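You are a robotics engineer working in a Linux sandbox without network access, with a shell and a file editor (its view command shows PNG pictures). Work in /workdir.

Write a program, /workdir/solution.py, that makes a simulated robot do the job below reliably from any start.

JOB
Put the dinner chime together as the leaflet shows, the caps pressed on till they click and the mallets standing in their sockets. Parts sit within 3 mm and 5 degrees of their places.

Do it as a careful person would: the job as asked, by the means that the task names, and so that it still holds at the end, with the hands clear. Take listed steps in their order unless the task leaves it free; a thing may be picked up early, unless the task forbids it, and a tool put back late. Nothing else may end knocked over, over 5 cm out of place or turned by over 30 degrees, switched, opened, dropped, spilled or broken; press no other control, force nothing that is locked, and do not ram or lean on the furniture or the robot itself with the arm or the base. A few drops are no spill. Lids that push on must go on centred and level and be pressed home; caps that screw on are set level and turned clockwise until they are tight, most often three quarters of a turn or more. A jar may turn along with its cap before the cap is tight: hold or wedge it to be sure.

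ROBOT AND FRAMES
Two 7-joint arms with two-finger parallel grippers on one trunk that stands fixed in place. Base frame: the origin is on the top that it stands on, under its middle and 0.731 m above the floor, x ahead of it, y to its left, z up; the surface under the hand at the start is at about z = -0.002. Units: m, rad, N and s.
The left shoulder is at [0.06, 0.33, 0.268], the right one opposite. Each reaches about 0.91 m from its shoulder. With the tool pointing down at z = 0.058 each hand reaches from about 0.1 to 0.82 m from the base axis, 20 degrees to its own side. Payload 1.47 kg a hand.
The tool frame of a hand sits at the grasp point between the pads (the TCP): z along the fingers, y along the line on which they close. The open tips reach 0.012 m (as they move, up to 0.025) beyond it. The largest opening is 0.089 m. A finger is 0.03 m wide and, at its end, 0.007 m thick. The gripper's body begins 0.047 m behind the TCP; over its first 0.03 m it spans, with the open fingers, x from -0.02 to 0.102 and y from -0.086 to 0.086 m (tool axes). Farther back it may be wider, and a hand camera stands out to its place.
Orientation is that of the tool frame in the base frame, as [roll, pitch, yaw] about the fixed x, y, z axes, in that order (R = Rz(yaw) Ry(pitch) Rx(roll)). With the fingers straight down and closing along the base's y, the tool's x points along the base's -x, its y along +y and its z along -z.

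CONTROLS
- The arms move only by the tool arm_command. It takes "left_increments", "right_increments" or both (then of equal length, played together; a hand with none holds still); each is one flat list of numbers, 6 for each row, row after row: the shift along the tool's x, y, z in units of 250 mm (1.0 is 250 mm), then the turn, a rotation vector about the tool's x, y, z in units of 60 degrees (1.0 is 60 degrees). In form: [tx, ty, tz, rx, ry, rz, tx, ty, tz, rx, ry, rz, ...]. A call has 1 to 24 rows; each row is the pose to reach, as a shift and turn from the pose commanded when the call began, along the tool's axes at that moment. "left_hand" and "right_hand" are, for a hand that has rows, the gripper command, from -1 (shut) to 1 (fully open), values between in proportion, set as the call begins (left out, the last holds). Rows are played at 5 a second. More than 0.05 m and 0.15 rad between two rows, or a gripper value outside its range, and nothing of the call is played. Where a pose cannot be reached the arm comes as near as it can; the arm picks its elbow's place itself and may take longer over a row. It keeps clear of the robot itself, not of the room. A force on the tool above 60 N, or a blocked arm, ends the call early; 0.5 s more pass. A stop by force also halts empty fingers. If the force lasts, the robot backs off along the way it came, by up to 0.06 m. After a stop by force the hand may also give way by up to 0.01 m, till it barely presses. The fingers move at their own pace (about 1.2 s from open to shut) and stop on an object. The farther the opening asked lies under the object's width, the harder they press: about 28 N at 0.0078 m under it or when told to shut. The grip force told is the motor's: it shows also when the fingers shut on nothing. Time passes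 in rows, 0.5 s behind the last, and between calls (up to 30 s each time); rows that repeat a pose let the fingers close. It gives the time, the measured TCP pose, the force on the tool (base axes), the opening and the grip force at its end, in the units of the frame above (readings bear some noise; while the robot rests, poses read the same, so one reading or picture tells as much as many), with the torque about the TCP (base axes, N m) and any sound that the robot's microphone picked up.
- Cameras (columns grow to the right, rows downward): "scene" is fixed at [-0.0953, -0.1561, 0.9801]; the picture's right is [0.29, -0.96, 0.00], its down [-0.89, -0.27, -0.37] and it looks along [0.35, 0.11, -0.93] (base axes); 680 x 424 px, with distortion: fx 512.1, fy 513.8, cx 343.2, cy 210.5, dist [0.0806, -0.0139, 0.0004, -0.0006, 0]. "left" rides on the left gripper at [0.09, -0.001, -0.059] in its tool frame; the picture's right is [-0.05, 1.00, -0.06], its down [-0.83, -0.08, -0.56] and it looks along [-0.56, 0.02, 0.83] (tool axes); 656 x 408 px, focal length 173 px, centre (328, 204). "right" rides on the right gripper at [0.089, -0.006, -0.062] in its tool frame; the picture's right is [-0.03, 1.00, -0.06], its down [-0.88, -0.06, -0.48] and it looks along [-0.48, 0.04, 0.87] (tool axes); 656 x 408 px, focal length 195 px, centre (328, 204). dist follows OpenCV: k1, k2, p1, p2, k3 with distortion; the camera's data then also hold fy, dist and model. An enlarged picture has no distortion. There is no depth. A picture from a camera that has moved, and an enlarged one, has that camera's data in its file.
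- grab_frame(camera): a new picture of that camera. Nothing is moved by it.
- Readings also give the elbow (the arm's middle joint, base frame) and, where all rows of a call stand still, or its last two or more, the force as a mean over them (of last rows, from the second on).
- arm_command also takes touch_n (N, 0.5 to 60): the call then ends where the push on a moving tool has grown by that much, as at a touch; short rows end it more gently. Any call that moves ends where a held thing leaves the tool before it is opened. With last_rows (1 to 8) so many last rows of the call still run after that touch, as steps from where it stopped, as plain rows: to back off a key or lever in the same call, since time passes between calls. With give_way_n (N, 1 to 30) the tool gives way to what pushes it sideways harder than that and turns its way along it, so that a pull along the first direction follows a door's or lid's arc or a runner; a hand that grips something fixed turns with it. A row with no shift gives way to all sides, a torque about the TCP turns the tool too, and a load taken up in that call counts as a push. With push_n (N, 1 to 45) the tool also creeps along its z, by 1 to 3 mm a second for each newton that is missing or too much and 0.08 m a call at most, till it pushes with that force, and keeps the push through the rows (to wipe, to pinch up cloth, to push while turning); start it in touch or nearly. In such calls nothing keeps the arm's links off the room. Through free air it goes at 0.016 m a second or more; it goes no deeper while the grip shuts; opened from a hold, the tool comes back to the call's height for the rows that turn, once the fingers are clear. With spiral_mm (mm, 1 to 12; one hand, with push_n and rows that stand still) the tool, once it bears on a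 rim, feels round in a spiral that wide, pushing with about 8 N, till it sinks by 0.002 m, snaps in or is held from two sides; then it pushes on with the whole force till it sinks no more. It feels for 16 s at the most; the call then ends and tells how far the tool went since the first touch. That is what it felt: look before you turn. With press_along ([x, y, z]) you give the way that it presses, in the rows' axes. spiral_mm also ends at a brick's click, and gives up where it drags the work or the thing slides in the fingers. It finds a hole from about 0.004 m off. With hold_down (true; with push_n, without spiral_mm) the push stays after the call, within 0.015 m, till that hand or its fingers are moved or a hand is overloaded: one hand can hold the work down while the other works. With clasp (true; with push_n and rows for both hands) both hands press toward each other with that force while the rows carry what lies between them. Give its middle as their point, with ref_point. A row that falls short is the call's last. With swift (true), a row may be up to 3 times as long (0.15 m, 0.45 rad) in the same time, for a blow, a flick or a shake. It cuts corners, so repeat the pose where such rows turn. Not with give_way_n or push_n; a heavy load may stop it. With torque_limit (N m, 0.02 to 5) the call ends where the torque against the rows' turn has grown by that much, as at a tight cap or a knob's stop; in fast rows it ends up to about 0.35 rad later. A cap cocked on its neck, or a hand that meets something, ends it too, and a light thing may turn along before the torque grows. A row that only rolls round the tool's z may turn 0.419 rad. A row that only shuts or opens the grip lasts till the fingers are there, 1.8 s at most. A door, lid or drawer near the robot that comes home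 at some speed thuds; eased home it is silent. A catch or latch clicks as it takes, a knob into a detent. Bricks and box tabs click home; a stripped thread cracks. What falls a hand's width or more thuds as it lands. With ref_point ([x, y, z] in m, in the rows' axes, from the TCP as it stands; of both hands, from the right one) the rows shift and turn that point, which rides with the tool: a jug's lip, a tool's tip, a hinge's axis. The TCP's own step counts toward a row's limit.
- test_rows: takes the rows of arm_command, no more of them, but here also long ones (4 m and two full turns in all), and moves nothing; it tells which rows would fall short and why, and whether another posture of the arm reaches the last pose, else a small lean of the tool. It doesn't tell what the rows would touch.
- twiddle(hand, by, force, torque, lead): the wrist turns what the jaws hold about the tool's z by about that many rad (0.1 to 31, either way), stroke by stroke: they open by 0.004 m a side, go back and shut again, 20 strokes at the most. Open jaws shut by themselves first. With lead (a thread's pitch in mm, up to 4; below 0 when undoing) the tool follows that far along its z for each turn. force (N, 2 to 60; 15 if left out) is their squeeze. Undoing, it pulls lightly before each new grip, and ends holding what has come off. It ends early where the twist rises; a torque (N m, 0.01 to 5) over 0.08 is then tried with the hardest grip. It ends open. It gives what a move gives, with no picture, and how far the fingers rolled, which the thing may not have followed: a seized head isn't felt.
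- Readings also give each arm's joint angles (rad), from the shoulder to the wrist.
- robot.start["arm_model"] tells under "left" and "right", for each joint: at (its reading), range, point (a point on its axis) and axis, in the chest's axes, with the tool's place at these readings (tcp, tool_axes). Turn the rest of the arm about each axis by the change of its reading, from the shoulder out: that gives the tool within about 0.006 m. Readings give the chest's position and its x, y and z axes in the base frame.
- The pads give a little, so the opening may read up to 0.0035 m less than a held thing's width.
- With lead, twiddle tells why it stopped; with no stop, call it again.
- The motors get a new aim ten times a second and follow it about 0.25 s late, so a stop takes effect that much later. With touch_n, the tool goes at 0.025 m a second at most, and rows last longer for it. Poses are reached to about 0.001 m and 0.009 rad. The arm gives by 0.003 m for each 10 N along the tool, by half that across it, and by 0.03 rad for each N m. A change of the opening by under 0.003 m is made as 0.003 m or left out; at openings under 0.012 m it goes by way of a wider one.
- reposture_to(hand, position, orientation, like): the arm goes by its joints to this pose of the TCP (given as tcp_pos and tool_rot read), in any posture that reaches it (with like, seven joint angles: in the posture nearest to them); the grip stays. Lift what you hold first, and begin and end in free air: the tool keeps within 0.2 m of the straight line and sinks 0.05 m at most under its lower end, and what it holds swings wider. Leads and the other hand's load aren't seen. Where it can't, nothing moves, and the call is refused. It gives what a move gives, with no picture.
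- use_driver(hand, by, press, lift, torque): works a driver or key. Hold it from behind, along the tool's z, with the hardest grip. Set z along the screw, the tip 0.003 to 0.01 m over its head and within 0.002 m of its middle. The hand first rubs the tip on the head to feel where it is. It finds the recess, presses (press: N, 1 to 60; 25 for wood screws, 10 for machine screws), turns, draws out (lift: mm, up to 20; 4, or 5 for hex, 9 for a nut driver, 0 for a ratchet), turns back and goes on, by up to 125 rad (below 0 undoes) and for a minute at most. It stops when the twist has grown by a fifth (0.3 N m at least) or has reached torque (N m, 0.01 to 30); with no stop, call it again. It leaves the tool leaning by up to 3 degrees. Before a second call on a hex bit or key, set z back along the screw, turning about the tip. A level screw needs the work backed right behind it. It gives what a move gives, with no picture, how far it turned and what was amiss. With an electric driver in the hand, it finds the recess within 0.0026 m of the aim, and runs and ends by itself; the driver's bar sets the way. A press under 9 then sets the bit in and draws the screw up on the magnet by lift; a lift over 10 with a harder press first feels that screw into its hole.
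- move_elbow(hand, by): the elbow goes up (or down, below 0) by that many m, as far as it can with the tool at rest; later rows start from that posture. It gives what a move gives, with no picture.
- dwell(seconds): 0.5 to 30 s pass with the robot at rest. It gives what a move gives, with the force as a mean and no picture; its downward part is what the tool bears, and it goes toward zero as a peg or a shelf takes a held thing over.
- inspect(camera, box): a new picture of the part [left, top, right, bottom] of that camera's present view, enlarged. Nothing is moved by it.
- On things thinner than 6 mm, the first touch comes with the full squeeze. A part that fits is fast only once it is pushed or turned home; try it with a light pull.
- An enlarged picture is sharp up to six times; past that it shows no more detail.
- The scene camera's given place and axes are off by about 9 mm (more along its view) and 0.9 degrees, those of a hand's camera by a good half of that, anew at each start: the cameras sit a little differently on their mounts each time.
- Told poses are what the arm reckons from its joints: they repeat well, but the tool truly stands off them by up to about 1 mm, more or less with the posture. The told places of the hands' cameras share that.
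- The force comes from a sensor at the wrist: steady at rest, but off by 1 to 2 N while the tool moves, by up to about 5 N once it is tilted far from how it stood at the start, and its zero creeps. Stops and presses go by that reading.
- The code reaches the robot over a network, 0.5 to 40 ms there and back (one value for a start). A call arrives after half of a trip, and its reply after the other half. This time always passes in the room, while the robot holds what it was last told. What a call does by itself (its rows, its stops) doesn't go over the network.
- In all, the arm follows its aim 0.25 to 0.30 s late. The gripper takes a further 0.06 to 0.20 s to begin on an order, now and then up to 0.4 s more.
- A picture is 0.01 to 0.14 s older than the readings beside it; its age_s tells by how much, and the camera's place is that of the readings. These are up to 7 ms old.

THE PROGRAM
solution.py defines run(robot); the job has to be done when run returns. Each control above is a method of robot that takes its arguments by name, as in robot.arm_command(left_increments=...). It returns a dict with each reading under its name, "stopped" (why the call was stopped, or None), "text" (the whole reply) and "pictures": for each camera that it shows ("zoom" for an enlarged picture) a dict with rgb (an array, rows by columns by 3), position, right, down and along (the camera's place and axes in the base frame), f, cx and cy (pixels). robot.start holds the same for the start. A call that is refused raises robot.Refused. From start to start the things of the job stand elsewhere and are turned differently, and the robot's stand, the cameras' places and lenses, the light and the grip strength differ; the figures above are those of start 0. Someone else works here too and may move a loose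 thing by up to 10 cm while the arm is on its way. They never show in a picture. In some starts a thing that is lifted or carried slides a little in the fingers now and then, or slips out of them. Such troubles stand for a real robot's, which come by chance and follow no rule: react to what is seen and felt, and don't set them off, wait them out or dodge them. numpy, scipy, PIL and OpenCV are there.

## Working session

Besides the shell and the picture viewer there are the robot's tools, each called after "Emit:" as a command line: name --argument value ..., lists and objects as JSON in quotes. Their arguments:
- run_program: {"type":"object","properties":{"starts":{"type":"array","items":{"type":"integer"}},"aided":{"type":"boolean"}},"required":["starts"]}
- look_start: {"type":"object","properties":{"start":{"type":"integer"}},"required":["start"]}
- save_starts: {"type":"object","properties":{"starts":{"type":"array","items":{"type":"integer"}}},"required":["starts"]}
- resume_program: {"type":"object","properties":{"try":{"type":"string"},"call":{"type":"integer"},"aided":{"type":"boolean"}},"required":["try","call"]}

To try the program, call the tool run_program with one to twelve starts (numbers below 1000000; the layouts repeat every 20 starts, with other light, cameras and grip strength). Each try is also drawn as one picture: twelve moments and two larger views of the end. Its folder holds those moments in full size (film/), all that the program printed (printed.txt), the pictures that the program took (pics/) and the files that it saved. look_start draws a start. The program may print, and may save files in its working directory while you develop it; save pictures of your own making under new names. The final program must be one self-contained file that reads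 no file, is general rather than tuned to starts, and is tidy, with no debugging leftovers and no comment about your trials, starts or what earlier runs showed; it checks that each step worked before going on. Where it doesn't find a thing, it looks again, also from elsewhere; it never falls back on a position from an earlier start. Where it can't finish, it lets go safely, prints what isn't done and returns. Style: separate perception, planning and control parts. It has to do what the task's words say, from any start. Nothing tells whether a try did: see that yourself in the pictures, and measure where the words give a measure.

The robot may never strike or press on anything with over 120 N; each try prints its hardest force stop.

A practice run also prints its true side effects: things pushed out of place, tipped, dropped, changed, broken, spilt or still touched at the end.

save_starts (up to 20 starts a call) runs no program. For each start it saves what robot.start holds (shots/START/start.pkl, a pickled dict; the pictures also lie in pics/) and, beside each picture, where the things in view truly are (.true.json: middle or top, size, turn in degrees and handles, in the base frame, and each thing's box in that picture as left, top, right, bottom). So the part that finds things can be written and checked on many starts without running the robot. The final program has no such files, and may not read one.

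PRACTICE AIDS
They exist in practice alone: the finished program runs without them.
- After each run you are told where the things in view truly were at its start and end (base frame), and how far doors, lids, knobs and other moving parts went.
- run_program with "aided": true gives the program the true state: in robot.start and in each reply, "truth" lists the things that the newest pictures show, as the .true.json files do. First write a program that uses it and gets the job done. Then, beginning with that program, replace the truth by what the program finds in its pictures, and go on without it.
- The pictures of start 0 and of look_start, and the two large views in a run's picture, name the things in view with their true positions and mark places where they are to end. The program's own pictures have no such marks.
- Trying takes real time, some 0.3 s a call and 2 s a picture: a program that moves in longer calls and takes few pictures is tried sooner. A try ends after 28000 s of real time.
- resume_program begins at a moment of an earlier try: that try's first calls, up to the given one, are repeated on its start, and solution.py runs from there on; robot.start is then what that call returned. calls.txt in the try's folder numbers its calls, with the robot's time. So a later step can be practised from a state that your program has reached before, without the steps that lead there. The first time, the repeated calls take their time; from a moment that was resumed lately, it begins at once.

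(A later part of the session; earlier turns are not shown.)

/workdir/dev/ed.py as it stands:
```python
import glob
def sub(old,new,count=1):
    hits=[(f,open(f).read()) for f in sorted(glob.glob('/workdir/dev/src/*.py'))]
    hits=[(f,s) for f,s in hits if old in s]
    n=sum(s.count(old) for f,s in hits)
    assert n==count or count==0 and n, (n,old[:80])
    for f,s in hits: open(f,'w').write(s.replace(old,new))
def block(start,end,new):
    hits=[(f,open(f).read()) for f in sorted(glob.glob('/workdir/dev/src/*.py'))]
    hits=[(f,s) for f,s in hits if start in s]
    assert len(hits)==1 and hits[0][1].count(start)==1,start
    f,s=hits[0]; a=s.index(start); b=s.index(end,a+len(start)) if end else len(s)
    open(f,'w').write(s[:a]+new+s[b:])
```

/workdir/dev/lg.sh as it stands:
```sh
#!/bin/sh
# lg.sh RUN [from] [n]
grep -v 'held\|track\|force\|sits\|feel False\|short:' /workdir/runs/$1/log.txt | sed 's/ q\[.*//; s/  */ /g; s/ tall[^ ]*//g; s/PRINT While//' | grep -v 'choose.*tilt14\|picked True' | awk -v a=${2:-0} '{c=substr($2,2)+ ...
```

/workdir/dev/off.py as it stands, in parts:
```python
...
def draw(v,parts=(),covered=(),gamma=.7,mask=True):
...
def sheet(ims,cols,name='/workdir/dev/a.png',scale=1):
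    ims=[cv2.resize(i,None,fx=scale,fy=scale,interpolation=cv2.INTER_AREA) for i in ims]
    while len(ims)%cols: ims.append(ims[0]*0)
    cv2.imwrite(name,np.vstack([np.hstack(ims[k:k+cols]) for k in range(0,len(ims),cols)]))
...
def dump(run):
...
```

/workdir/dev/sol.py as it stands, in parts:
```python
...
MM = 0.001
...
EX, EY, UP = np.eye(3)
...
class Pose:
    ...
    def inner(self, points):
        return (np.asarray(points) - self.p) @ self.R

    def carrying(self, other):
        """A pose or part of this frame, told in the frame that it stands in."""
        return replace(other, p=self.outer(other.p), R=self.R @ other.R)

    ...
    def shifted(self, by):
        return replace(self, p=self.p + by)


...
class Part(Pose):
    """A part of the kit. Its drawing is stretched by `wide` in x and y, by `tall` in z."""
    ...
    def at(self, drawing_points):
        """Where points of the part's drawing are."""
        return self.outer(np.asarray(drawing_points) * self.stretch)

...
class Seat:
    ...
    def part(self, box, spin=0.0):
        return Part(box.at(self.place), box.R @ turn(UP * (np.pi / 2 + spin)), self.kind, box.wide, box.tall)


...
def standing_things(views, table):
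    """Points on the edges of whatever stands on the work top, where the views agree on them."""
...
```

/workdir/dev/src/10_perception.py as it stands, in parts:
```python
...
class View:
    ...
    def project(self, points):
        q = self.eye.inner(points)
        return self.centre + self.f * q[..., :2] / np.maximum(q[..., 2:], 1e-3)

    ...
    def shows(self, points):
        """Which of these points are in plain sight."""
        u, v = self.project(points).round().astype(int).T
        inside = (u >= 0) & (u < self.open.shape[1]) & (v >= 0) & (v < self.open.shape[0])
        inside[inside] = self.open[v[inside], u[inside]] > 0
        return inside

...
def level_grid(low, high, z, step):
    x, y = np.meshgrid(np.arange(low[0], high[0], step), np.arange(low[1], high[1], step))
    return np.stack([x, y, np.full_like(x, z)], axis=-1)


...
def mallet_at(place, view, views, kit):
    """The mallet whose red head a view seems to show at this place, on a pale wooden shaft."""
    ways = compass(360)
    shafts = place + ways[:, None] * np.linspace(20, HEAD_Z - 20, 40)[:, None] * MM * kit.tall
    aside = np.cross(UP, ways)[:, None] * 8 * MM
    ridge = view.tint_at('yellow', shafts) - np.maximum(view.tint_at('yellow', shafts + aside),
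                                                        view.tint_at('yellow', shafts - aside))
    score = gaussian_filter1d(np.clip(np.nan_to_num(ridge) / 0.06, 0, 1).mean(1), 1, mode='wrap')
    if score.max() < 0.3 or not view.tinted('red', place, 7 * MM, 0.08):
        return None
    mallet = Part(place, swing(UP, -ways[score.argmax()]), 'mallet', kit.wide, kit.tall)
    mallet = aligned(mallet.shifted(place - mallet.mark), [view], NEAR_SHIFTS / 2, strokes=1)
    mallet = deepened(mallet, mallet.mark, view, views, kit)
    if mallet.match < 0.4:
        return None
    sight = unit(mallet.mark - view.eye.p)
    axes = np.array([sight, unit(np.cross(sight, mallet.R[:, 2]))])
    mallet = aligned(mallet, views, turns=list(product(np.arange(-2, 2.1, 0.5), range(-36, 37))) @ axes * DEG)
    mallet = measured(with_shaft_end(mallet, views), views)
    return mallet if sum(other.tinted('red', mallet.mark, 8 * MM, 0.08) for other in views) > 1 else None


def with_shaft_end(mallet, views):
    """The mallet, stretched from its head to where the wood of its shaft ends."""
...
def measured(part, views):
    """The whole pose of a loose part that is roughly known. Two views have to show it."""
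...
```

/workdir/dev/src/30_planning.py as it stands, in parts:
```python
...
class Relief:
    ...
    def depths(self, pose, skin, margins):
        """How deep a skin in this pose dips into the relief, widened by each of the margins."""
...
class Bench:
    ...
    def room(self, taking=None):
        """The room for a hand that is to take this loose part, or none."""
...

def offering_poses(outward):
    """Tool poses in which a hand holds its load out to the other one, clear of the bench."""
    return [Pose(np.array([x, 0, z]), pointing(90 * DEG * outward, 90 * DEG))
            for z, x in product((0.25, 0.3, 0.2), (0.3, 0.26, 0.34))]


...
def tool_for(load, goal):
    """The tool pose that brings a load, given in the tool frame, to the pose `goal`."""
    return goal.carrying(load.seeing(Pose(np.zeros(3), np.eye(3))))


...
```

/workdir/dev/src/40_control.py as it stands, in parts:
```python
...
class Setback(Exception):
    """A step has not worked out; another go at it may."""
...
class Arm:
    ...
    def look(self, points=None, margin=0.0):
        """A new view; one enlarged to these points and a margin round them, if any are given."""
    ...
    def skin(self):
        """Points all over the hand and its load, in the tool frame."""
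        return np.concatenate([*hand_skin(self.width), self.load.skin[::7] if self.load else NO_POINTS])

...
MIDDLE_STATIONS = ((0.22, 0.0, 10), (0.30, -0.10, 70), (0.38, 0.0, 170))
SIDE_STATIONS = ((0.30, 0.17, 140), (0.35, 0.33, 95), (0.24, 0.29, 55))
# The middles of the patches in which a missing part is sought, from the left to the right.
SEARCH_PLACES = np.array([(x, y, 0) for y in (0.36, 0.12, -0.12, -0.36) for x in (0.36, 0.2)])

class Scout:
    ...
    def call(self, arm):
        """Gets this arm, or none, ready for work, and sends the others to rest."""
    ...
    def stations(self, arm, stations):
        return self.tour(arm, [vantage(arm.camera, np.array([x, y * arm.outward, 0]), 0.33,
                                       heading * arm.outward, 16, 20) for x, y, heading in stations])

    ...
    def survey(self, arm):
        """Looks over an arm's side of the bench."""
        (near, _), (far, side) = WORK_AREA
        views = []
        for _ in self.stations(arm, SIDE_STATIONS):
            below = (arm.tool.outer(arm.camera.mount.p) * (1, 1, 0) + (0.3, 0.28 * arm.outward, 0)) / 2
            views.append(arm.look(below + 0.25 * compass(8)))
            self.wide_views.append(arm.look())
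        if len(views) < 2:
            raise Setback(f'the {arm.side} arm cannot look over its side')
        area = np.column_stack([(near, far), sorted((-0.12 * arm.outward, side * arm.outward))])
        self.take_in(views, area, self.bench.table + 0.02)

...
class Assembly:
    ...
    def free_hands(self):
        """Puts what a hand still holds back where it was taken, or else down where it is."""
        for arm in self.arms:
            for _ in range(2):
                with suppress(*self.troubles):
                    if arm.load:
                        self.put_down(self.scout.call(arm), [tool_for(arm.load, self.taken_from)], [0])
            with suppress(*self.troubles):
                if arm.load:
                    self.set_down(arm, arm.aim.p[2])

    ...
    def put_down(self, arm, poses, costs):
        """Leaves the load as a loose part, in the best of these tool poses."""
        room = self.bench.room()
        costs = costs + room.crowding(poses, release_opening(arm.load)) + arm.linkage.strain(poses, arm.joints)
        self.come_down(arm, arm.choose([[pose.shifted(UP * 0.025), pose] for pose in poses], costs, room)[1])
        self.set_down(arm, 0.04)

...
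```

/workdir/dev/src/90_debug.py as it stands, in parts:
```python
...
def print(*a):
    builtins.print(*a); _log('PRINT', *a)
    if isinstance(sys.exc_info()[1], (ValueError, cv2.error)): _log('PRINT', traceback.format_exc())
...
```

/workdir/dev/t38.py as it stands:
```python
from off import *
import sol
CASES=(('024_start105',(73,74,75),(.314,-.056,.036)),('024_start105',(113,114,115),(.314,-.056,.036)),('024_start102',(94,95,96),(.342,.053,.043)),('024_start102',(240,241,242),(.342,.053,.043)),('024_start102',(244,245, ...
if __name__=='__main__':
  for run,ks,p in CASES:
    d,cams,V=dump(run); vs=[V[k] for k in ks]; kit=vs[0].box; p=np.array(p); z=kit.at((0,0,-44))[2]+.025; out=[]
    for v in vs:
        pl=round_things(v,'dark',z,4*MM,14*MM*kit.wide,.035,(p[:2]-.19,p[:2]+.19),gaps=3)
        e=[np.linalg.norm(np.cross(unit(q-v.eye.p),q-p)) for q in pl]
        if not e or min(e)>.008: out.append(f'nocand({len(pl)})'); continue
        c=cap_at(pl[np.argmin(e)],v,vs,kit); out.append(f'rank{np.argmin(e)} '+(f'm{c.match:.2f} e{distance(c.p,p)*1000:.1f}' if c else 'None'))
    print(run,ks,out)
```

```bash
cd /workdir/dev && grep -n HARNESS ../runs/029_start108/log.txt ../runs/029_start109/log.txt | cut -c1-100; c=$(grep -m1 'HARNESS drop mallet' ../runs/029_start108/log.txt | awk '{print substr($2,2)}'); ./lg.sh 029_start108 $c 200 125 | grep -v 'choose.*cost.\.. \|hover True\|tight 0\|snap' | awk '/feel True of-4[0-9]\.[1-9]/{n++; if(n>3) next} {print}' | head -90
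```

```text
../runs/029_start108/log.txt:35: 206.9 c137 v44 HARNESS drop yellow 6 18
../runs/029_start108/log.txt:123: 459.7 c301 v81 HARNESS drop cap 8 15
../runs/029_start108/log.txt:222: 717.4 c471 v112 HARNESS drop mallet 13 22
../runs/029_start108/log.txt:237: 782.5 c506 v119 HARNESS drop mallet 18 22
../runs/029_start109/log.txt:82: 347.9 c226 v65 HARNESS drop cap 8 21
../runs/029_start109/log.txt:206: 642.6 c432 v107 HARNESS drop mallet 4 21
../runs/029_start109/log.txt:221: 687.0 c462 v114 HARNESS drop mallet 22 29
 c471 v112 HARNESS drop mallet 13 22
 c473 v112 reply None {'heard': 'thud'}
 c475 v112 fitting the first mallet: it has slipped out of the fingers.
 c482 v115 ROUND [398.3 -43.4 154.2] ['mallet m0.91 at[ 364. -359. 20.5] err[-0.1 0.6 0.7] tilt90.6/90 'mallet m0.89 at[ 381.
 c486 v115 UNWOUND right
 c494 v118 examine mallet m0.92 at[ 364.2 -360.3 18.9] err[ 0. 0.1 -0.2] tilt90.1/90
 c506 v119 HARNESS drop mallet 18 22
 c510 v119 fitting the first mallet: it has slipped out of the fingers.
 c521 v122 ROUND [374.5 9.4 161.6] ['mallet m0.88 at[ 373.7 -172.5 7.7] err[-3. -6.6 1.5] tilt88.8/87 'mallet m0.86 at[ 336.4
 c532 v125 examine mallet m0.78 at[ 373.7 -174.6 1.5] err[-3.3 -8.3 -1. ] tilt86.3/87
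 c532 v125 tight 10.0
 c533 v125 choose right cost25.1 rank0 [417. -74.8 30.3] h67 tilt28 roll0 top133
 c594 v142 feel True of-46.7 z135.4 w7.2 F[ 0.4 -0.1 1.2]
 c595 v142 feel True of-22.6 z135.4 w7.7 F[ 0.5 -0.3 1.5]
 c604 v144 choose right cost31.4 rank0 [417.7 -73.7 30.6] h67 tilt27 roll0 top180
 c609 v144 feel True of-40.0 z30.6 w7.7 F[-0.6 -0.6 1. ]
 c611 v144 SET DOWN
 c620 v147 fitting the first mallet: it does not go down.
 c627 v150 examine mallet m0.78 at[ 375.2 -174.3 3. ] err[-3.6 -9.1 -0.4] tilt87.0/87
 c627 v150 tight 10.0
 c628 v150 choose right cost21.2 rank0 [417.7 -72.9 30.6] h67 tilt29 roll-0 top133
 c660 v159 feel True of-46.5 z136.4 w7.7 F[ 0.6 -0.2 1.1]
 c661 v159 feel True of-25.7 z136.3 w7.7 F[ 0.3 -0.3 1.1]
 c666 v161 feel True of-46.5 z136.4 w7.7 F[ 0.5 -0.3 1.2]
 c667 v161 feel True of-26.7 z136.4 w7.7 F[ 0.2 -0.8 1.4]
 c673 v163 feel True of-26.9 z136.5 w7.7 F[ 0.4 -0.3 1.2]
 c679 v165 feel True of-26.9 z136.3 w7.7 F[0.3 0.2 1.6]
 c685 v167 feel True of-26.6 z135.7 w7.7 F[0.3 0.1 0.7]
 c691 v169 feel True of-26.7 z136.1 w7.7 F[ 0.4 -0.1 1.3]
 c693 v169 choose right cost29.7 rank0 [416.8 -75.7 36.4] h68 tilt30 roll0 top177
 c697 v169 feel True of-40.0 z30.2 w7.2 F[-0.7 -0.7 1.2]
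 c699 v169 SET DOWN
 c707 v172 fitting the first mallet: it does not go down.
 c714 v175 examine mallet m0.79 at[ 376.9 -174.6 2.7] err[-3.5 -8.3 -0.7] tilt86.9/87
 c714 v175 tight 10.0
 c715 v175 choose right cost21.5 rank0 [414.1 -82.6 29.9] h68 tilt29 roll-0 top127
 c731 v178 feel True of-29.1 z129.8 w7.7 F[-0.1 0.2 1.5]
 c737 v180 feel True of-29.6 z129.8 w7.7 F[ 0. -0.1 1.4]
 c743 v182 feel True of-29.2 z129.2 w7.7 F[0. 0.1 1.4]
 c749 v184 feel True of-29.3 z129.2 w7.7 F[ 0. -0.1 1.8]
 c755 v186 feel True of-29.7 z129.4 w7.7 F[0.1 0.1 1.1]
 c767 v192 feel True of-36.8 z126.2 w7.7 F[0.3 0.2 0.7]
 c773 v194 feel True of-36.5 z125.7 w7.7 F[-0.6 -0.1 0.9]
 c782 v198 feel True of-39.7 z127.8 w7.7 F[0.2 0.3 0.5]
 c788 v198 UNWOUND right
 c796 v198 feel True of-307.4 z40.0 w7.2 F[ 0. -0.1 0.5]
 c798 v198 SET DOWN
 c806 v201 fitting the first mallet: it does not go down.
 c816 v204 examine None
 c824 v207 ROUND [ 344.4 -469.7 48.7] ['mallet m0.94 at[ 322.7 -259.5 23.2] err[ 0.8 -2.5 -0.1] tilt94.8/95
 c832 v210 examine mallet m0.94 at[ 320.1 -257.2 24.3] err[0.4 0.1 0.3] tilt95.3/95
 c833 v210 choose right cost12.8 rank0 [ 350.5 -184.2 36.9] h67 tilt45 roll-0 top135
 c844 v211 choose right cost10.1 rank0 [390.6 -41.2 135.4] h111 tilt-50 roll-0 top146
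 c852 v213 SEATED the first mallet
 c860 v216 ROUND [ 200. -360. 0.] ['mallet m0.90 at[ 293.8 -330.2 17.4] err[-0.3 -0.8 0.2] tilt92.3/92
 c867 v219 examine mallet m0.94 at[ 294.1 -330.3 17.8] err[-0.2 -0.8 0.4] tilt92.5/92
 c868 v219 choose right cost35.4 rank0 [ 334. -417.1 33. ] h108 tilt-17 roll20 top150
 c872 v220 hover False mallet m0.54 at[ 294.2 -330.6 17.8] err[-0. -1.1 0.4] tilt92.5/92
 c872 v220 fitting the second mallet: it is no longer where it was seen.
 c879 v223 examine mallet m0.90 at[ 293.8 -330.2 17.5] err[-0.4 -0.7 0.1] tilt92.5/92
 c880 v223 choose right cost49.4 rank0 [ 336.6 -424.6 32.3] h108 tilt-17 roll20 top150
 c882 v223 feel True of-57.1 z74.8 w15.2 F[-0.8 -0.1 1.6]
 c883 v223 fitting the second mallet: the hand met something on its way down.
 c890 v226 examine mallet m0.90 at[ 293.9 -330. 17.5] err[-0.4 -0.6 0.2] tilt92.5/92
 c891 v226 choose right cost49.3 rank0 [ 327.4 -410.4 32.3] h109 tilt-17 roll10 top150
 c896 v227 feel True of-40.0 z64.9 w18.4 F[-0.4 -0.2 0.7]
 c897 v227 fitting the second mallet: the fingers did not get round it.
 c904 v230 examine mallet m0.95 at[ 294.1 -330.4 18. ] err[-0.2 -0.8 0.7] tilt92.5/92
 c904 v230 picked False
 c910 v230 feel True of-30.0 z43.8 w0.0 F[-0.2 -0.3 0.9]
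 c912 v230 feel True of0.0 z42.7 w0.0 F[-0.3 0.1 0.4]
 c913 v230 NUDGED
 c921 v233 examine mallet m0.95 at[ 294. -330.3 17.9] err[-0.1 -0.7 0.4] tilt92.7/93
 c921 v233 tight 1.1
 c922 v233 choose right cost66.6 rank0 [ 332.1 -409.9 34.7] h108 tilt-17 roll20 top150
 c927 v234 feel True of-40.0 z72.7 w14.7 F[-0.7 0.2 0.4]
 c928 v234 fitting the second mallet: the fingers did not get round it.
 c935 v237 examine mallet m0.91 at[ 293.8 -330. 17.3] err[-0.3 -0.6 -0.4] tilt92.7/93
 c935 v237 tight 1.2
 c936 v237 choose right cost78.4 rank0 [ 330.4 -418.1 31.4] h109 tilt-17 roll10 top150
 c941 v238 feel True of-40.0 z65.2 w17.9 F[-1.1 0.2 0.9]
 c942 v238 fitting the second mallet: the fingers did not get round it.
 c949 v241 examine mallet m0.95 at[ 293.8 -330.4 17.8] err[-0.3 -0.8 0.3] tilt92.6/93
 c949 v241 tight 1.4
 c950 v241 choose right cost85.5 rank0 [ 337.5 -425. 33.9] h108 tilt-17 roll20 top149
 c954 v242 hover False mallet m0.47 at[ 293.8 -330.9 17.8] err[-0.1 -1.3 0.3] tilt92.6/93
 c954 v242 fitting the second mallet: it is no longer where it was seen.
 c961 v245 examine mallet m0.90 at[ 293.8 -330.2 17.9] err[-0.3 -0.7 0.3] tilt92.7/93
 c961 v245 tight 1.7
 c961 v245 picked False
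```

```bash
cd /workdir/dev && grep ' held\|examine' ../runs/029_start108/log.txt | awk '{c=substr($2,2)+0; if (c>=530 && c<600) print}' | sed 's/  */ /g' | cut -c1-200; sed -n '/ c782 /,/ c798 /p' ../runs/029_start108/log.txt | cut -c1-200; cat > t47.py <<'E'
from t43 import *
d,cams,V=dump('029_start108')
def loose(k): return [Part(**p) for p in d['views'][k]['loose']]
ims=[draw(V[k],loose(126)) for k in (123,124)]
ims+=[draw(V[k],[V[k].tool.carrying(V[k+1].load)]) for k in (127,141)]
for k in (214,227):
    im=draw(V[k],loose(k)); P=d['clutter']; P=P[V[k].shows(P)]
    for q,z in zip(V[k].project(P).round().astype(int),P[:,2]): cv2.circle(im,tuple(q),1,(255,0,0))
    ims.append(im)
sheet(ims,2)
E
python t47.py
```

```text
 825.6 c532 v125 examine mallet m0.78 at[ 373.7 -174.6 1.5] err[-3.3 -8.3 -1. ] tilt86.3/87 tall1.070/0.956
 857.9 c546 v127 held mallet m0.75 at[365.6 26.9 56.7] err[ 0.2 -0.7 -9.7] tilt0.4/1 tall1.070/0.956 moved [ 0.5 -0.3 -0.2] [ 0.1 0.2 -0.1] w7.2/7.5
 868.1 c553 v129 held mallet m0.75 at[365.3 26.5 56.9] err[-0.2 -0.1 -9.5] tilt0.4/1 tall1.070/0.956 moved [-0.1 0.1 -0. ] [ 0. -0. -0.] w7.2/7.5
 878.3 c560 v131 held mallet m0.75 at[365.9 26.5 56.9] err[ 0.3 0.2 -9.5] tilt0.6/1 tall1.070/0.956 moved [ 0.6 -0.1 -0.3] [-0. 0.3 0. ] w7.2/7.5
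 888.5 c567 v133 held mallet m0.76 at[365.4 26.2 56.8] err[ -0.1 -1.1 -10.6] tilt0.6/1 tall1.070/0.956 moved [ 0.6 0.1 -0.1] [-0. 0.1 0. ] w7.2/7.5
 898.7 c574 v135 held mallet m0.75 at[365.7 26.6 56.4] err[ 0.2 -0.8 -10. ] tilt0.5/2 tall1.070/0.956 moved [-0.3 0.1 0.1] [-0. -0.1 0. ] w7.7/7.5
 908.9 c581 v137 held mallet m0.75 at[367.1 26.5 56.6] err[-0.2 -0.9 -9.8] tilt0.9/1 tall1.070/0.956 moved [ 0.3 -0.8 -0.1] [ 0.2 0.1 -0.4] w7.7/7.5
 910.2 c584 v139 held mallet m0.73 at[364.6 26.9 56.8] err[ -0.1 -0.3 -11.7] tilt0.7/0 tall1.070/0.956 moved [ 1.8 0. -0.7] [ 0. 0.7 -0.1] w7.7/7.5
 920.5 c591 v141 held mallet m0.75 at[363.2 26.5 56.9] err[ -0.5 -0.5 -11.5] tilt0.7/2 tall1.070/0.956 moved [-0.2 1.2 -0. ] [-0.3 -0. 0.5] w7.2/7.5
 927.8 c597 v143 held mallet m0.74 at[362.8 26.5 56.9] err[ -0.4 -0.4 -11.6] tilt0.9/2 tall1.070/0.956 moved [-0.4 0.5 0.2] [-0.2 -0.1 0.3] w7.2/7.5
1183.5 c782 v198   feel True of-39.7 z127.8 w7.7 F[0.2 0.3 0.5]
1196.7 c788 v198 UNWOUND right
1229.6 c796 v198   feel True of-307.4 z40.0 w7.2 F[ 0.  -0.1  0.5]
1232.5 c798 v198 SET DOWN
```

View /workdir/dev/a.png

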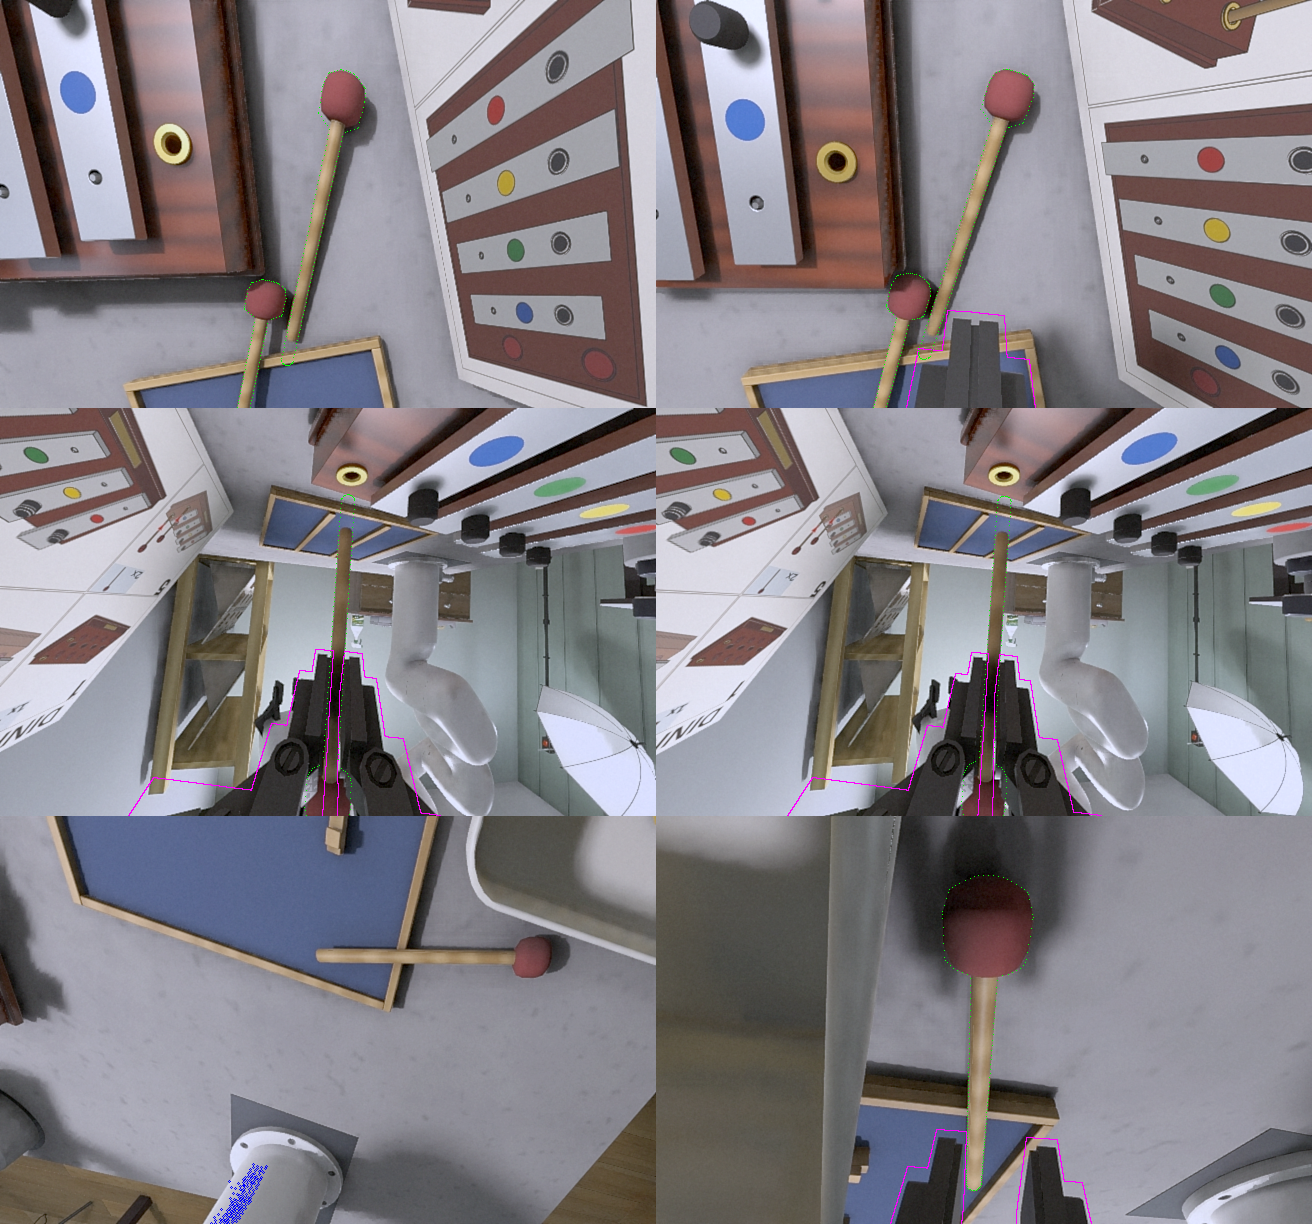

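```bash
cd /workdir/dev && cat > t48.py <<'E'
from t43 import *
ims=[]
runs=[r.split('/')[-1] for r in sorted(glob.glob('/workdir/runs/02[23459]_start*'))]
for run in runs[-20:]:
    d,cams,V=dump(run); P=d['clutter']; v=V[len(d['views'])-1]
    im=np.full((200,360,3),255,np.uint8)
    def px(p): return np.column_stack([180-p[:,1]*250,200-p[:,0]*250]).astype(int)
    P=P[np.argsort(P[:,2])]
    for q,z in zip(px(P),P[:,2]): cv2.circle(im,tuple(q),0,(int(np.clip(z*1500,0,255)),0,200))
    for q in px(d['wood']): cv2.circle(im,tuple(q),0,(0,160,0))
    for q in px(v.box.skin[::40]): cv2.circle(im,tuple(q),0,(0,0,0))
    cv2.putText(im,run,(5,195),0,.4,(0,0,0)); im[0]=0; im[:,0]=0
    ims.append(im)
sheet(ims,4)
E
python t48.py
```

```text
(no output)
```

View /workdir/dev/a.png

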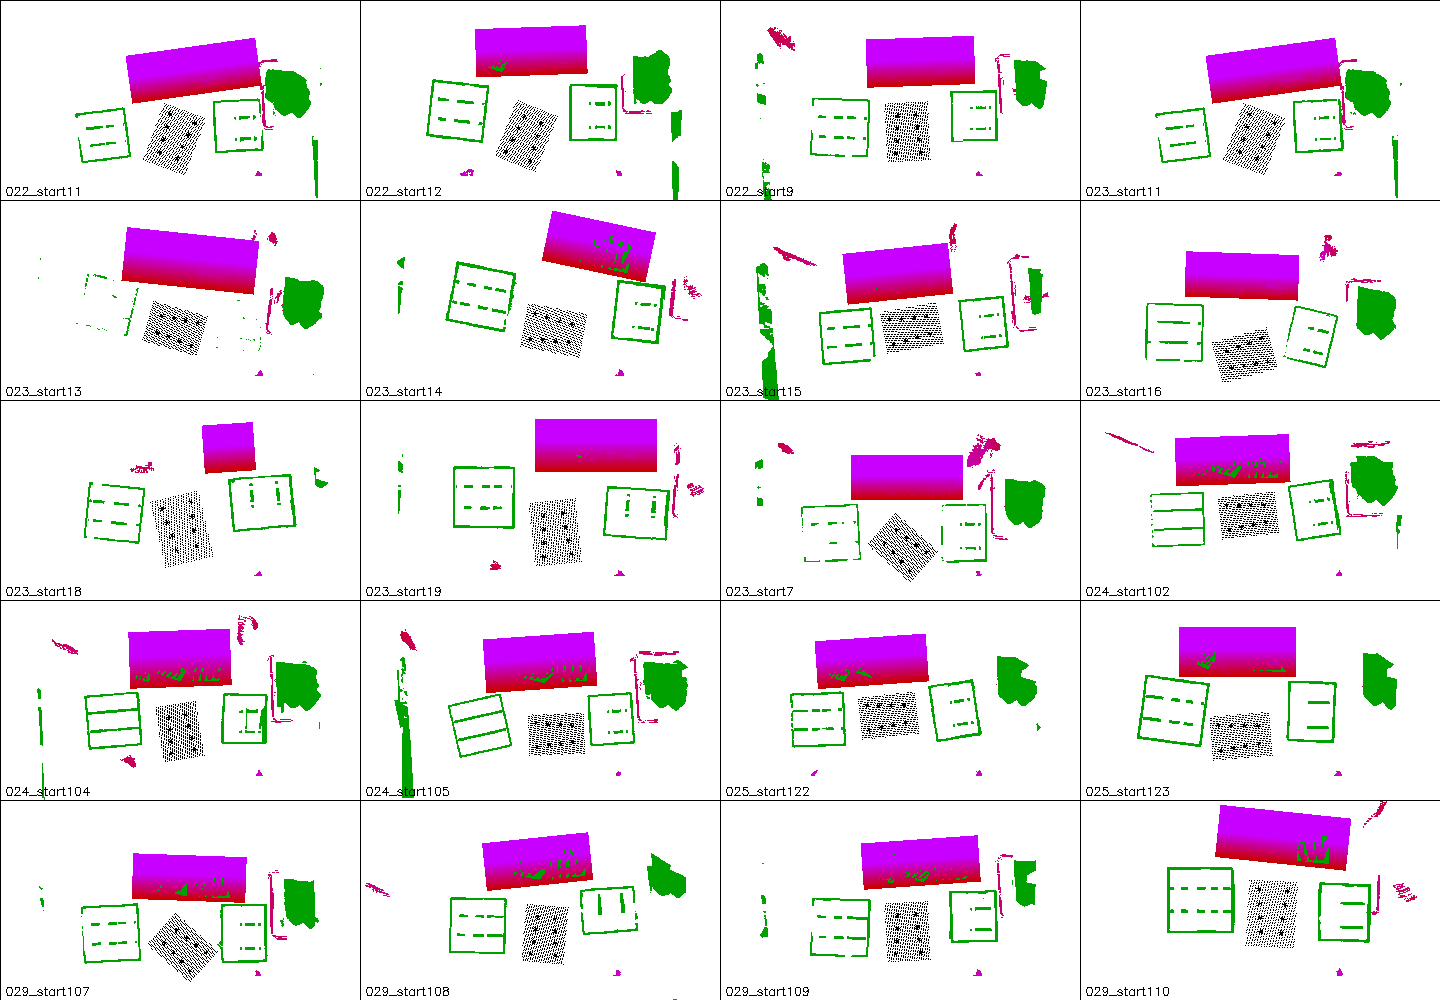

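```bash
cd /workdir/dev && cat > t49.py <<'E'
from t43 import *
ims=[]
for run in ('025_start122','025_start123','029_start108'):
    d,cams,V=dump(run)
    ks=[k for k in range(0,36) if abs(d['views'][k]['f']-cams[d['views'][k]['side']].f)<1][-10:]
    box=V[34].box; table=box.at((0,0,-44))[2]
    P=standing_things([V[k] for k in ks],table)
    P=P[(P[:,1]<-.33)&(P[:,2]<.16)]
    print(run,ks,len(P))
    for k in ks:
        if V[k].side=='right' and k>20:
            im=draw(V[k])
            for q,z in zip(V[k].project(P).round().astype(int),P[:,2]): cv2.circle(im,tuple(q),0,(255,0,0) if .045<z-table<.09 else (0,0,255))
            ims.append(im)
sheet(ims,3,scale=.75)
E
python t49.py
```

```text
025_start122 [4, 6, 14, 16, 24, 26, 28, 30, 32, 34] 588
025_start123 [4, 6, 14, 16, 24, 26, 28, 30, 32, 34] 773
029_start108 [4, 6, 14, 16, 24, 26, 28, 30, 32, 34] 623
```

View /workdir/dev/a.png

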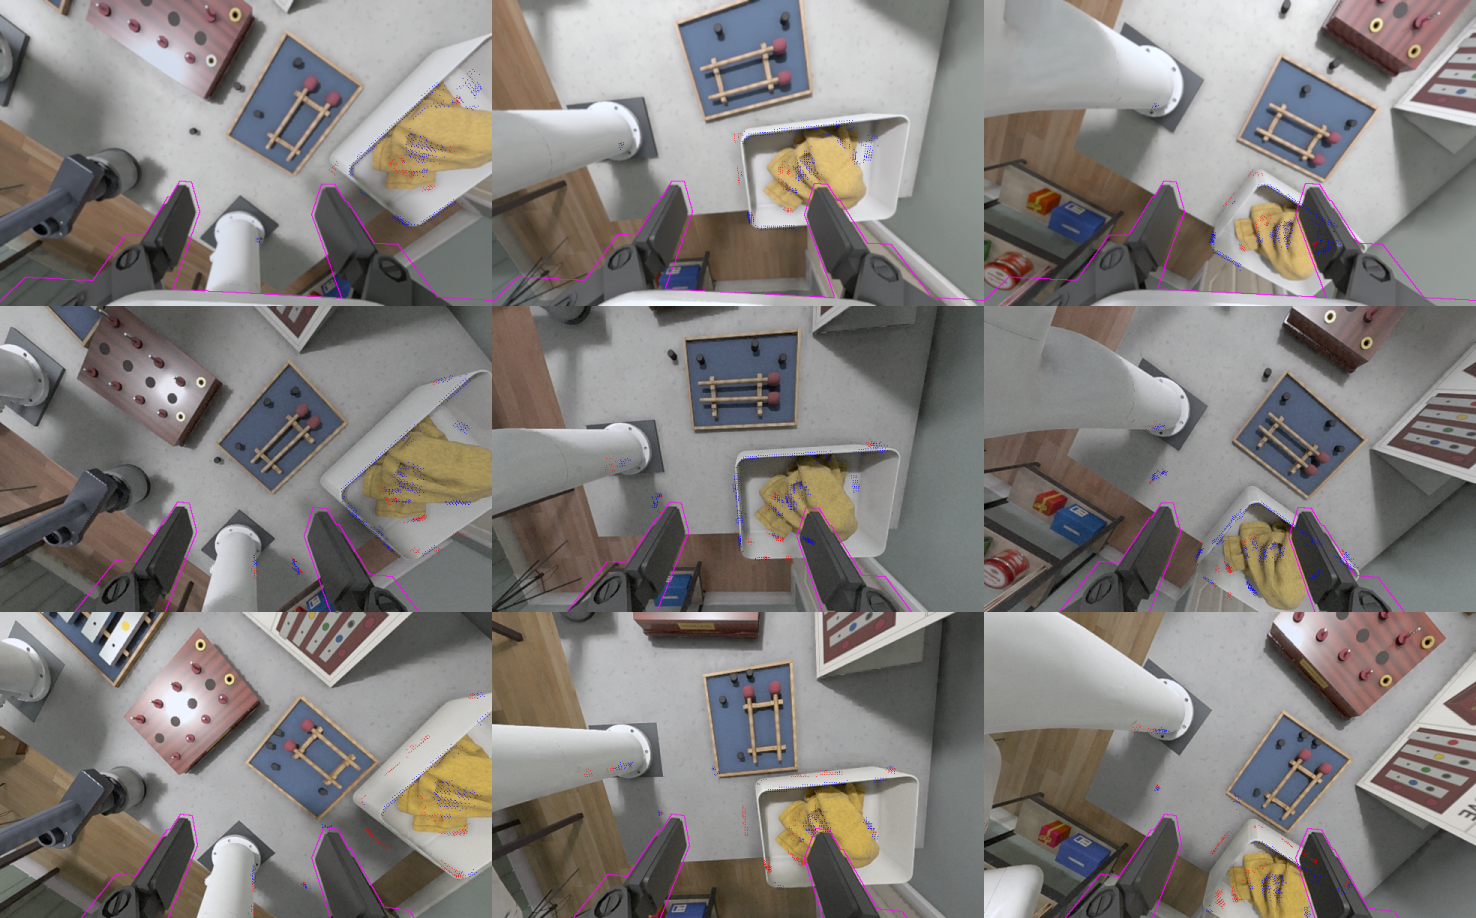

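```bash
cd /workdir/dev && cat > e43.py <<'E'
from ed import *
sub('''SIDE_STATIONS = ((0.30, 0.17, 140), (0.35, 0.33, 95), (0.24, 0.29, 55))
''','''SIDE_STATIONS = ((0.30, 0.17, 140), (0.35, 0.33, 95), (0.24, 0.29, 55))
END_STATIONS = ((0.30, 0.40, 5), (0.37, 0.30, -20))
''')
sub('''        if len(views) < 2:
            raise Setback(f'the {arm.side} arm cannot look over its side')
''','''        self.wide_views += [arm.look() for _ in self.stations(arm, END_STATIONS)]
        if len(views) < 2:
            raise Setback(f'the {arm.side} arm cannot look over its side')
''')
sub('''    mallet = measured(with_shaft_end(mallet, views), views)
''','''    mallet = max((measured(guess, views) for guess in (mallet, with_shaft_end(mallet, views))), key=lambda m: m.match)
''')
sub('''def offering_poses(outward):''','''def returning_poses(load, part, room):
    """Tool poses that put a load back about as it lay, with their costs."""
    shifts = level_grid((-0.06, -0.06), (0.07, 0.07), 0, 0.03).reshape(-1, 3)
    shifts = np.concatenate([shifts, shifts + 0.012 * UP])
    skin = part.inner(part.skin[::7])
    overlaps = np.array([[relief.depths(part.shifted(shift), skin, [0])[0] for relief in (room.fine, room.rough)]
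                         for shift in shifts]).max(1)
    return ([tool_for(load, part.shifted(shift)) for shift in shifts],
            abs(shifts) @ (200, 200, 2000) + 3 * np.clip(overlaps / MM, 0, 30))


def offering_poses(outward):''')
sub('''                        self.put_down(self.scout.call(arm), [tool_for(arm.load, self.taken_from)], [0])
''','''                        self.scout.call(arm)
                        self.put_down(arm, *returning_poses(arm.load, self.taken_from, self.bench.room()))
''')
E
python e43.py; ./lg.sh 029_start109 462 200 125 | grep -v 'choose.*cost.\.. \|hover True\|tight 0\|snap' | head -60
```

```text
 c462 v114 HARNESS drop mallet 22 29
 c467 v114 fitting the first mallet: it has slipped out of the fingers.
 c475 v117 ROUND [382. -5.2 142.9] ['mallet m0.93 at[ 429.9 -109.4 -2.6] err[ 0. -0.2 -0.2] tilt85.7/87 'mallet m0.93 at[ 255
 c482 v120 examine mallet m0.94 at[ 255.4 -296.2 13.9] err[ 0.1 0.5 -0.1] tilt90.0/90
 c483 v120 choose right cost18.9 rank0 [ 343.8 -297.9 35.1] h5 tilt39 roll10 top134
 c502 v123 feel True of-44.6 z95.0 w7.7 F[-0.7 -0.8 0.8]
 c504 v123 SEATED the first mallet
 c512 v126 examine mallet m0.95 at[ 429.9 -107.8 -1.4] err[-0. 0.2 -0.2] tilt86.7/87
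 c515 v126 tight 48.0
 c516 v126 choose left cost73.0 rank0 [441.6 -16.4 22.5] h-97 tilt-12 roll0 top308
 c522 v127 feel True of-40.0 z37.1 w19.2 F[-0.4 0.2 0.7]
 c523 v127 fitting the second mallet: the fingers did not get round it.
 c535 v130 examine mallet m0.95 at[ 430.3 -107.4 -0.6] err[0.4 0.5 0.5] tilt86.7/87
 c538 v130 tight 49.3
 c539 v130 choose left cost83.3 rank0 [440. -31.4 25.8] h-97 tilt-12 roll0 top308
 c544 v131 feel True of-40.0 z32.5 w19.2 F[-0.2 0. 0.2]
 c545 v131 fitting the second mallet: the fingers did not get round it.
 c557 v134 examine mallet m0.95 at[ 430.2 -107.6 -1.4] err[ 0.2 0.4 -0.2] tilt86.7/87
 c560 v134 tight 53.7
 c560 v134 picked False
 c562 v134 choose left cost74.9 rank0 [ 426. -140.3 31.3] h53 tilt0 roll0 top308
 c566 v134 feel True of-30.0 z31.0 w0.0 F[ 0.8 -0.5 0.2]
 c568 v134 feel True of0.0 z30.9 w0.0 F[ 0.8 -1.5 2.3]
 c569 v134 NUDGED
 c580 v137 examine mallet m0.95 at[ 429.9 -107.8 -1.8] err[ 0.1 0.3 -0.4] tilt86.5/87
 c583 v137 tight 54.0
 c584 v137 choose left cost94.7 rank0 [437.4 -49.6 22.3] h-97 tilt-12 roll0 top308
 c590 v138 feel True of-40.0 z25.8 w19.8 F[-0.4 0.1 0.4]
 c591 v138 fitting the second mallet: the fingers did not get round it.
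 c603 v141 examine mallet m0.96 at[ 430.3 -107.7 -1. ] err[ 0.4 0.3 -0.2] tilt87.0/87
 c606 v141 tight 71.0
 c606 v141 picked False
 c608 v141 choose left cost79.9 rank0 [ 426.2 -140.5 31.3] h113 tilt0 roll0 top308
 c612 v141 feel True of-30.0 z31.3 w0.0 F[ 0.4 -0.5 0.3]
 c617 v141 NUDGED
 c628 v144 examine None
 c635 v147 ROUND [434.4 -75.6 6. ] ['mallet m0.92 at[ 429.5 -108.8 0.4] err[-0.1 -0.2 0.7] tilt87.3/87
 c643 v150 examine mallet m0.93 at[ 430.2 -107.8 -1.7] err[ 0.3 0.1 -0.2] tilt86.4/87
 c646 v150 tight 71.6
 c647 v150 choose left cost100.4 rank0 [441.9 -16.7 22.5] h-97 tilt-11 roll0 top308
 c653 v151 feel True of-40.0 z37.1 w19.8 F[-0.3 0. 0.4]
 c654 v151 fitting the second mallet: the fingers did not get round it.
 c666 v154 examine mallet m0.94 at[ 430.2 -107.9 -2. ] err[ 0.4 0.1 -0.3] tilt86.3/87
 c669 v154 tight 73.0
 c669 v154 picked False
 c671 v154 choose left cost82.4 rank0 [ 427. -132.7 31.7] h23 tilt0 roll0 top308
 c675 v154 feel True of-30.0 z31.3 w0.0 F[ 0.7 -0.4 0.4]
 c680 v154 NUDGED
 c692 v157 examine None
 c699 v160 ROUND [434.4 -75.7 6.6] ['mallet m0.85 at[ 430.6 -107.7 1.4] err[0.5 0.5 0.8] tilt88.1/87
 c706 v163 examine mallet m0.95 at[ 430.1 -108. -1.8] err[ 0.2 -0.1 -0.4] tilt86.5/87
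 c709 v163 tight 73.4
 c710 v163 choose left cost110.6 rank0 [440.9 -24.3 23.9] h-97 tilt-11 roll-0 top308
 c716 v164 feel True of-40.0 z34.9 w19.8 F[ 0.4 -0.3 -0.1]
 c717 v164 fitting the second mallet: the fingers did not get round it.
 c729 v167 examine mallet m0.97 at[ 430.2 -108. -2.1] err[ 0.3 0. -0.6] tilt86.4/87
 c732 v167 tight 76.1
 c732 v167 picked False
 c734 v167 choose left cost90.9 rank0 [ 427. -132.7 31.4] h83 tilt0 roll0 top308
 c738 v167 feel True of-30.0 z32.2 w0.0 F[1. 0.1 0. ]
```

```bash
cd /workdir/dev && ./lg.sh 029_start109 738 200 125 | grep -v 'choose.*cost.\.. \|hover True\|tight 0\|snap' | head -14; cat > t50.py <<'E'
from t43 import *
d,cams,V=dump('029_start109')
def loose(k): return [Part(**p) for p in d['views'][k]['loose']]
ims=[draw(V[k],loose(k)) for k in (125,127)]
for im,k in zip(ims,(125,127)):
    P=d['clutter']; P=P[V[k].shows(P)&(P[:,2]<.004)]
    for q in V[k].project(P).round().astype(int): cv2.circle(im,tuple(q),0,(255,0,0))
sheet(ims,2)
E
python t50.py
```

```text
 c738 v167 feel True of-30.0 z32.2 w0.0 F[1. 0.1 0. ]
 c743 v167 NUDGED
 c754 v170 examine None
 c761 v173 ROUND [434.3 -75.8 6.2] ['mallet m0.85 at[ 430.2 -108.7 2.6] err[0.4 0.6 2.2] tilt88.0/87
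 c768 v176 examine mallet m0.94 at[ 430.2 -108.2 -1.2] err[0.3 0.7 0. ] tilt86.6/87
 c771 v176 tight 75.1
 c772 v176 choose left cost118.0 rank0 [437.7 -50. 24.2] h-97 tilt-12 roll0 top308
 c778 v177 feel True of-40.0 z26.1 w19.5 F[-0.2 0.5 -0.3]
 c782 v177 choose left cost126.0 rank1 [285.6 -73.3 84.5] h-163 tilt75 roll-0 top119
 c789 v179 feel True of-44.8 z77.6 w7.7 F[0.9 0.3 1.3]
 c791 v179 SEATED the second mallet
 c806 v182 PRINT The chime is put together.
 c806 v182 PRINT clock 1358 calls 806 views 183 cpu 79
```

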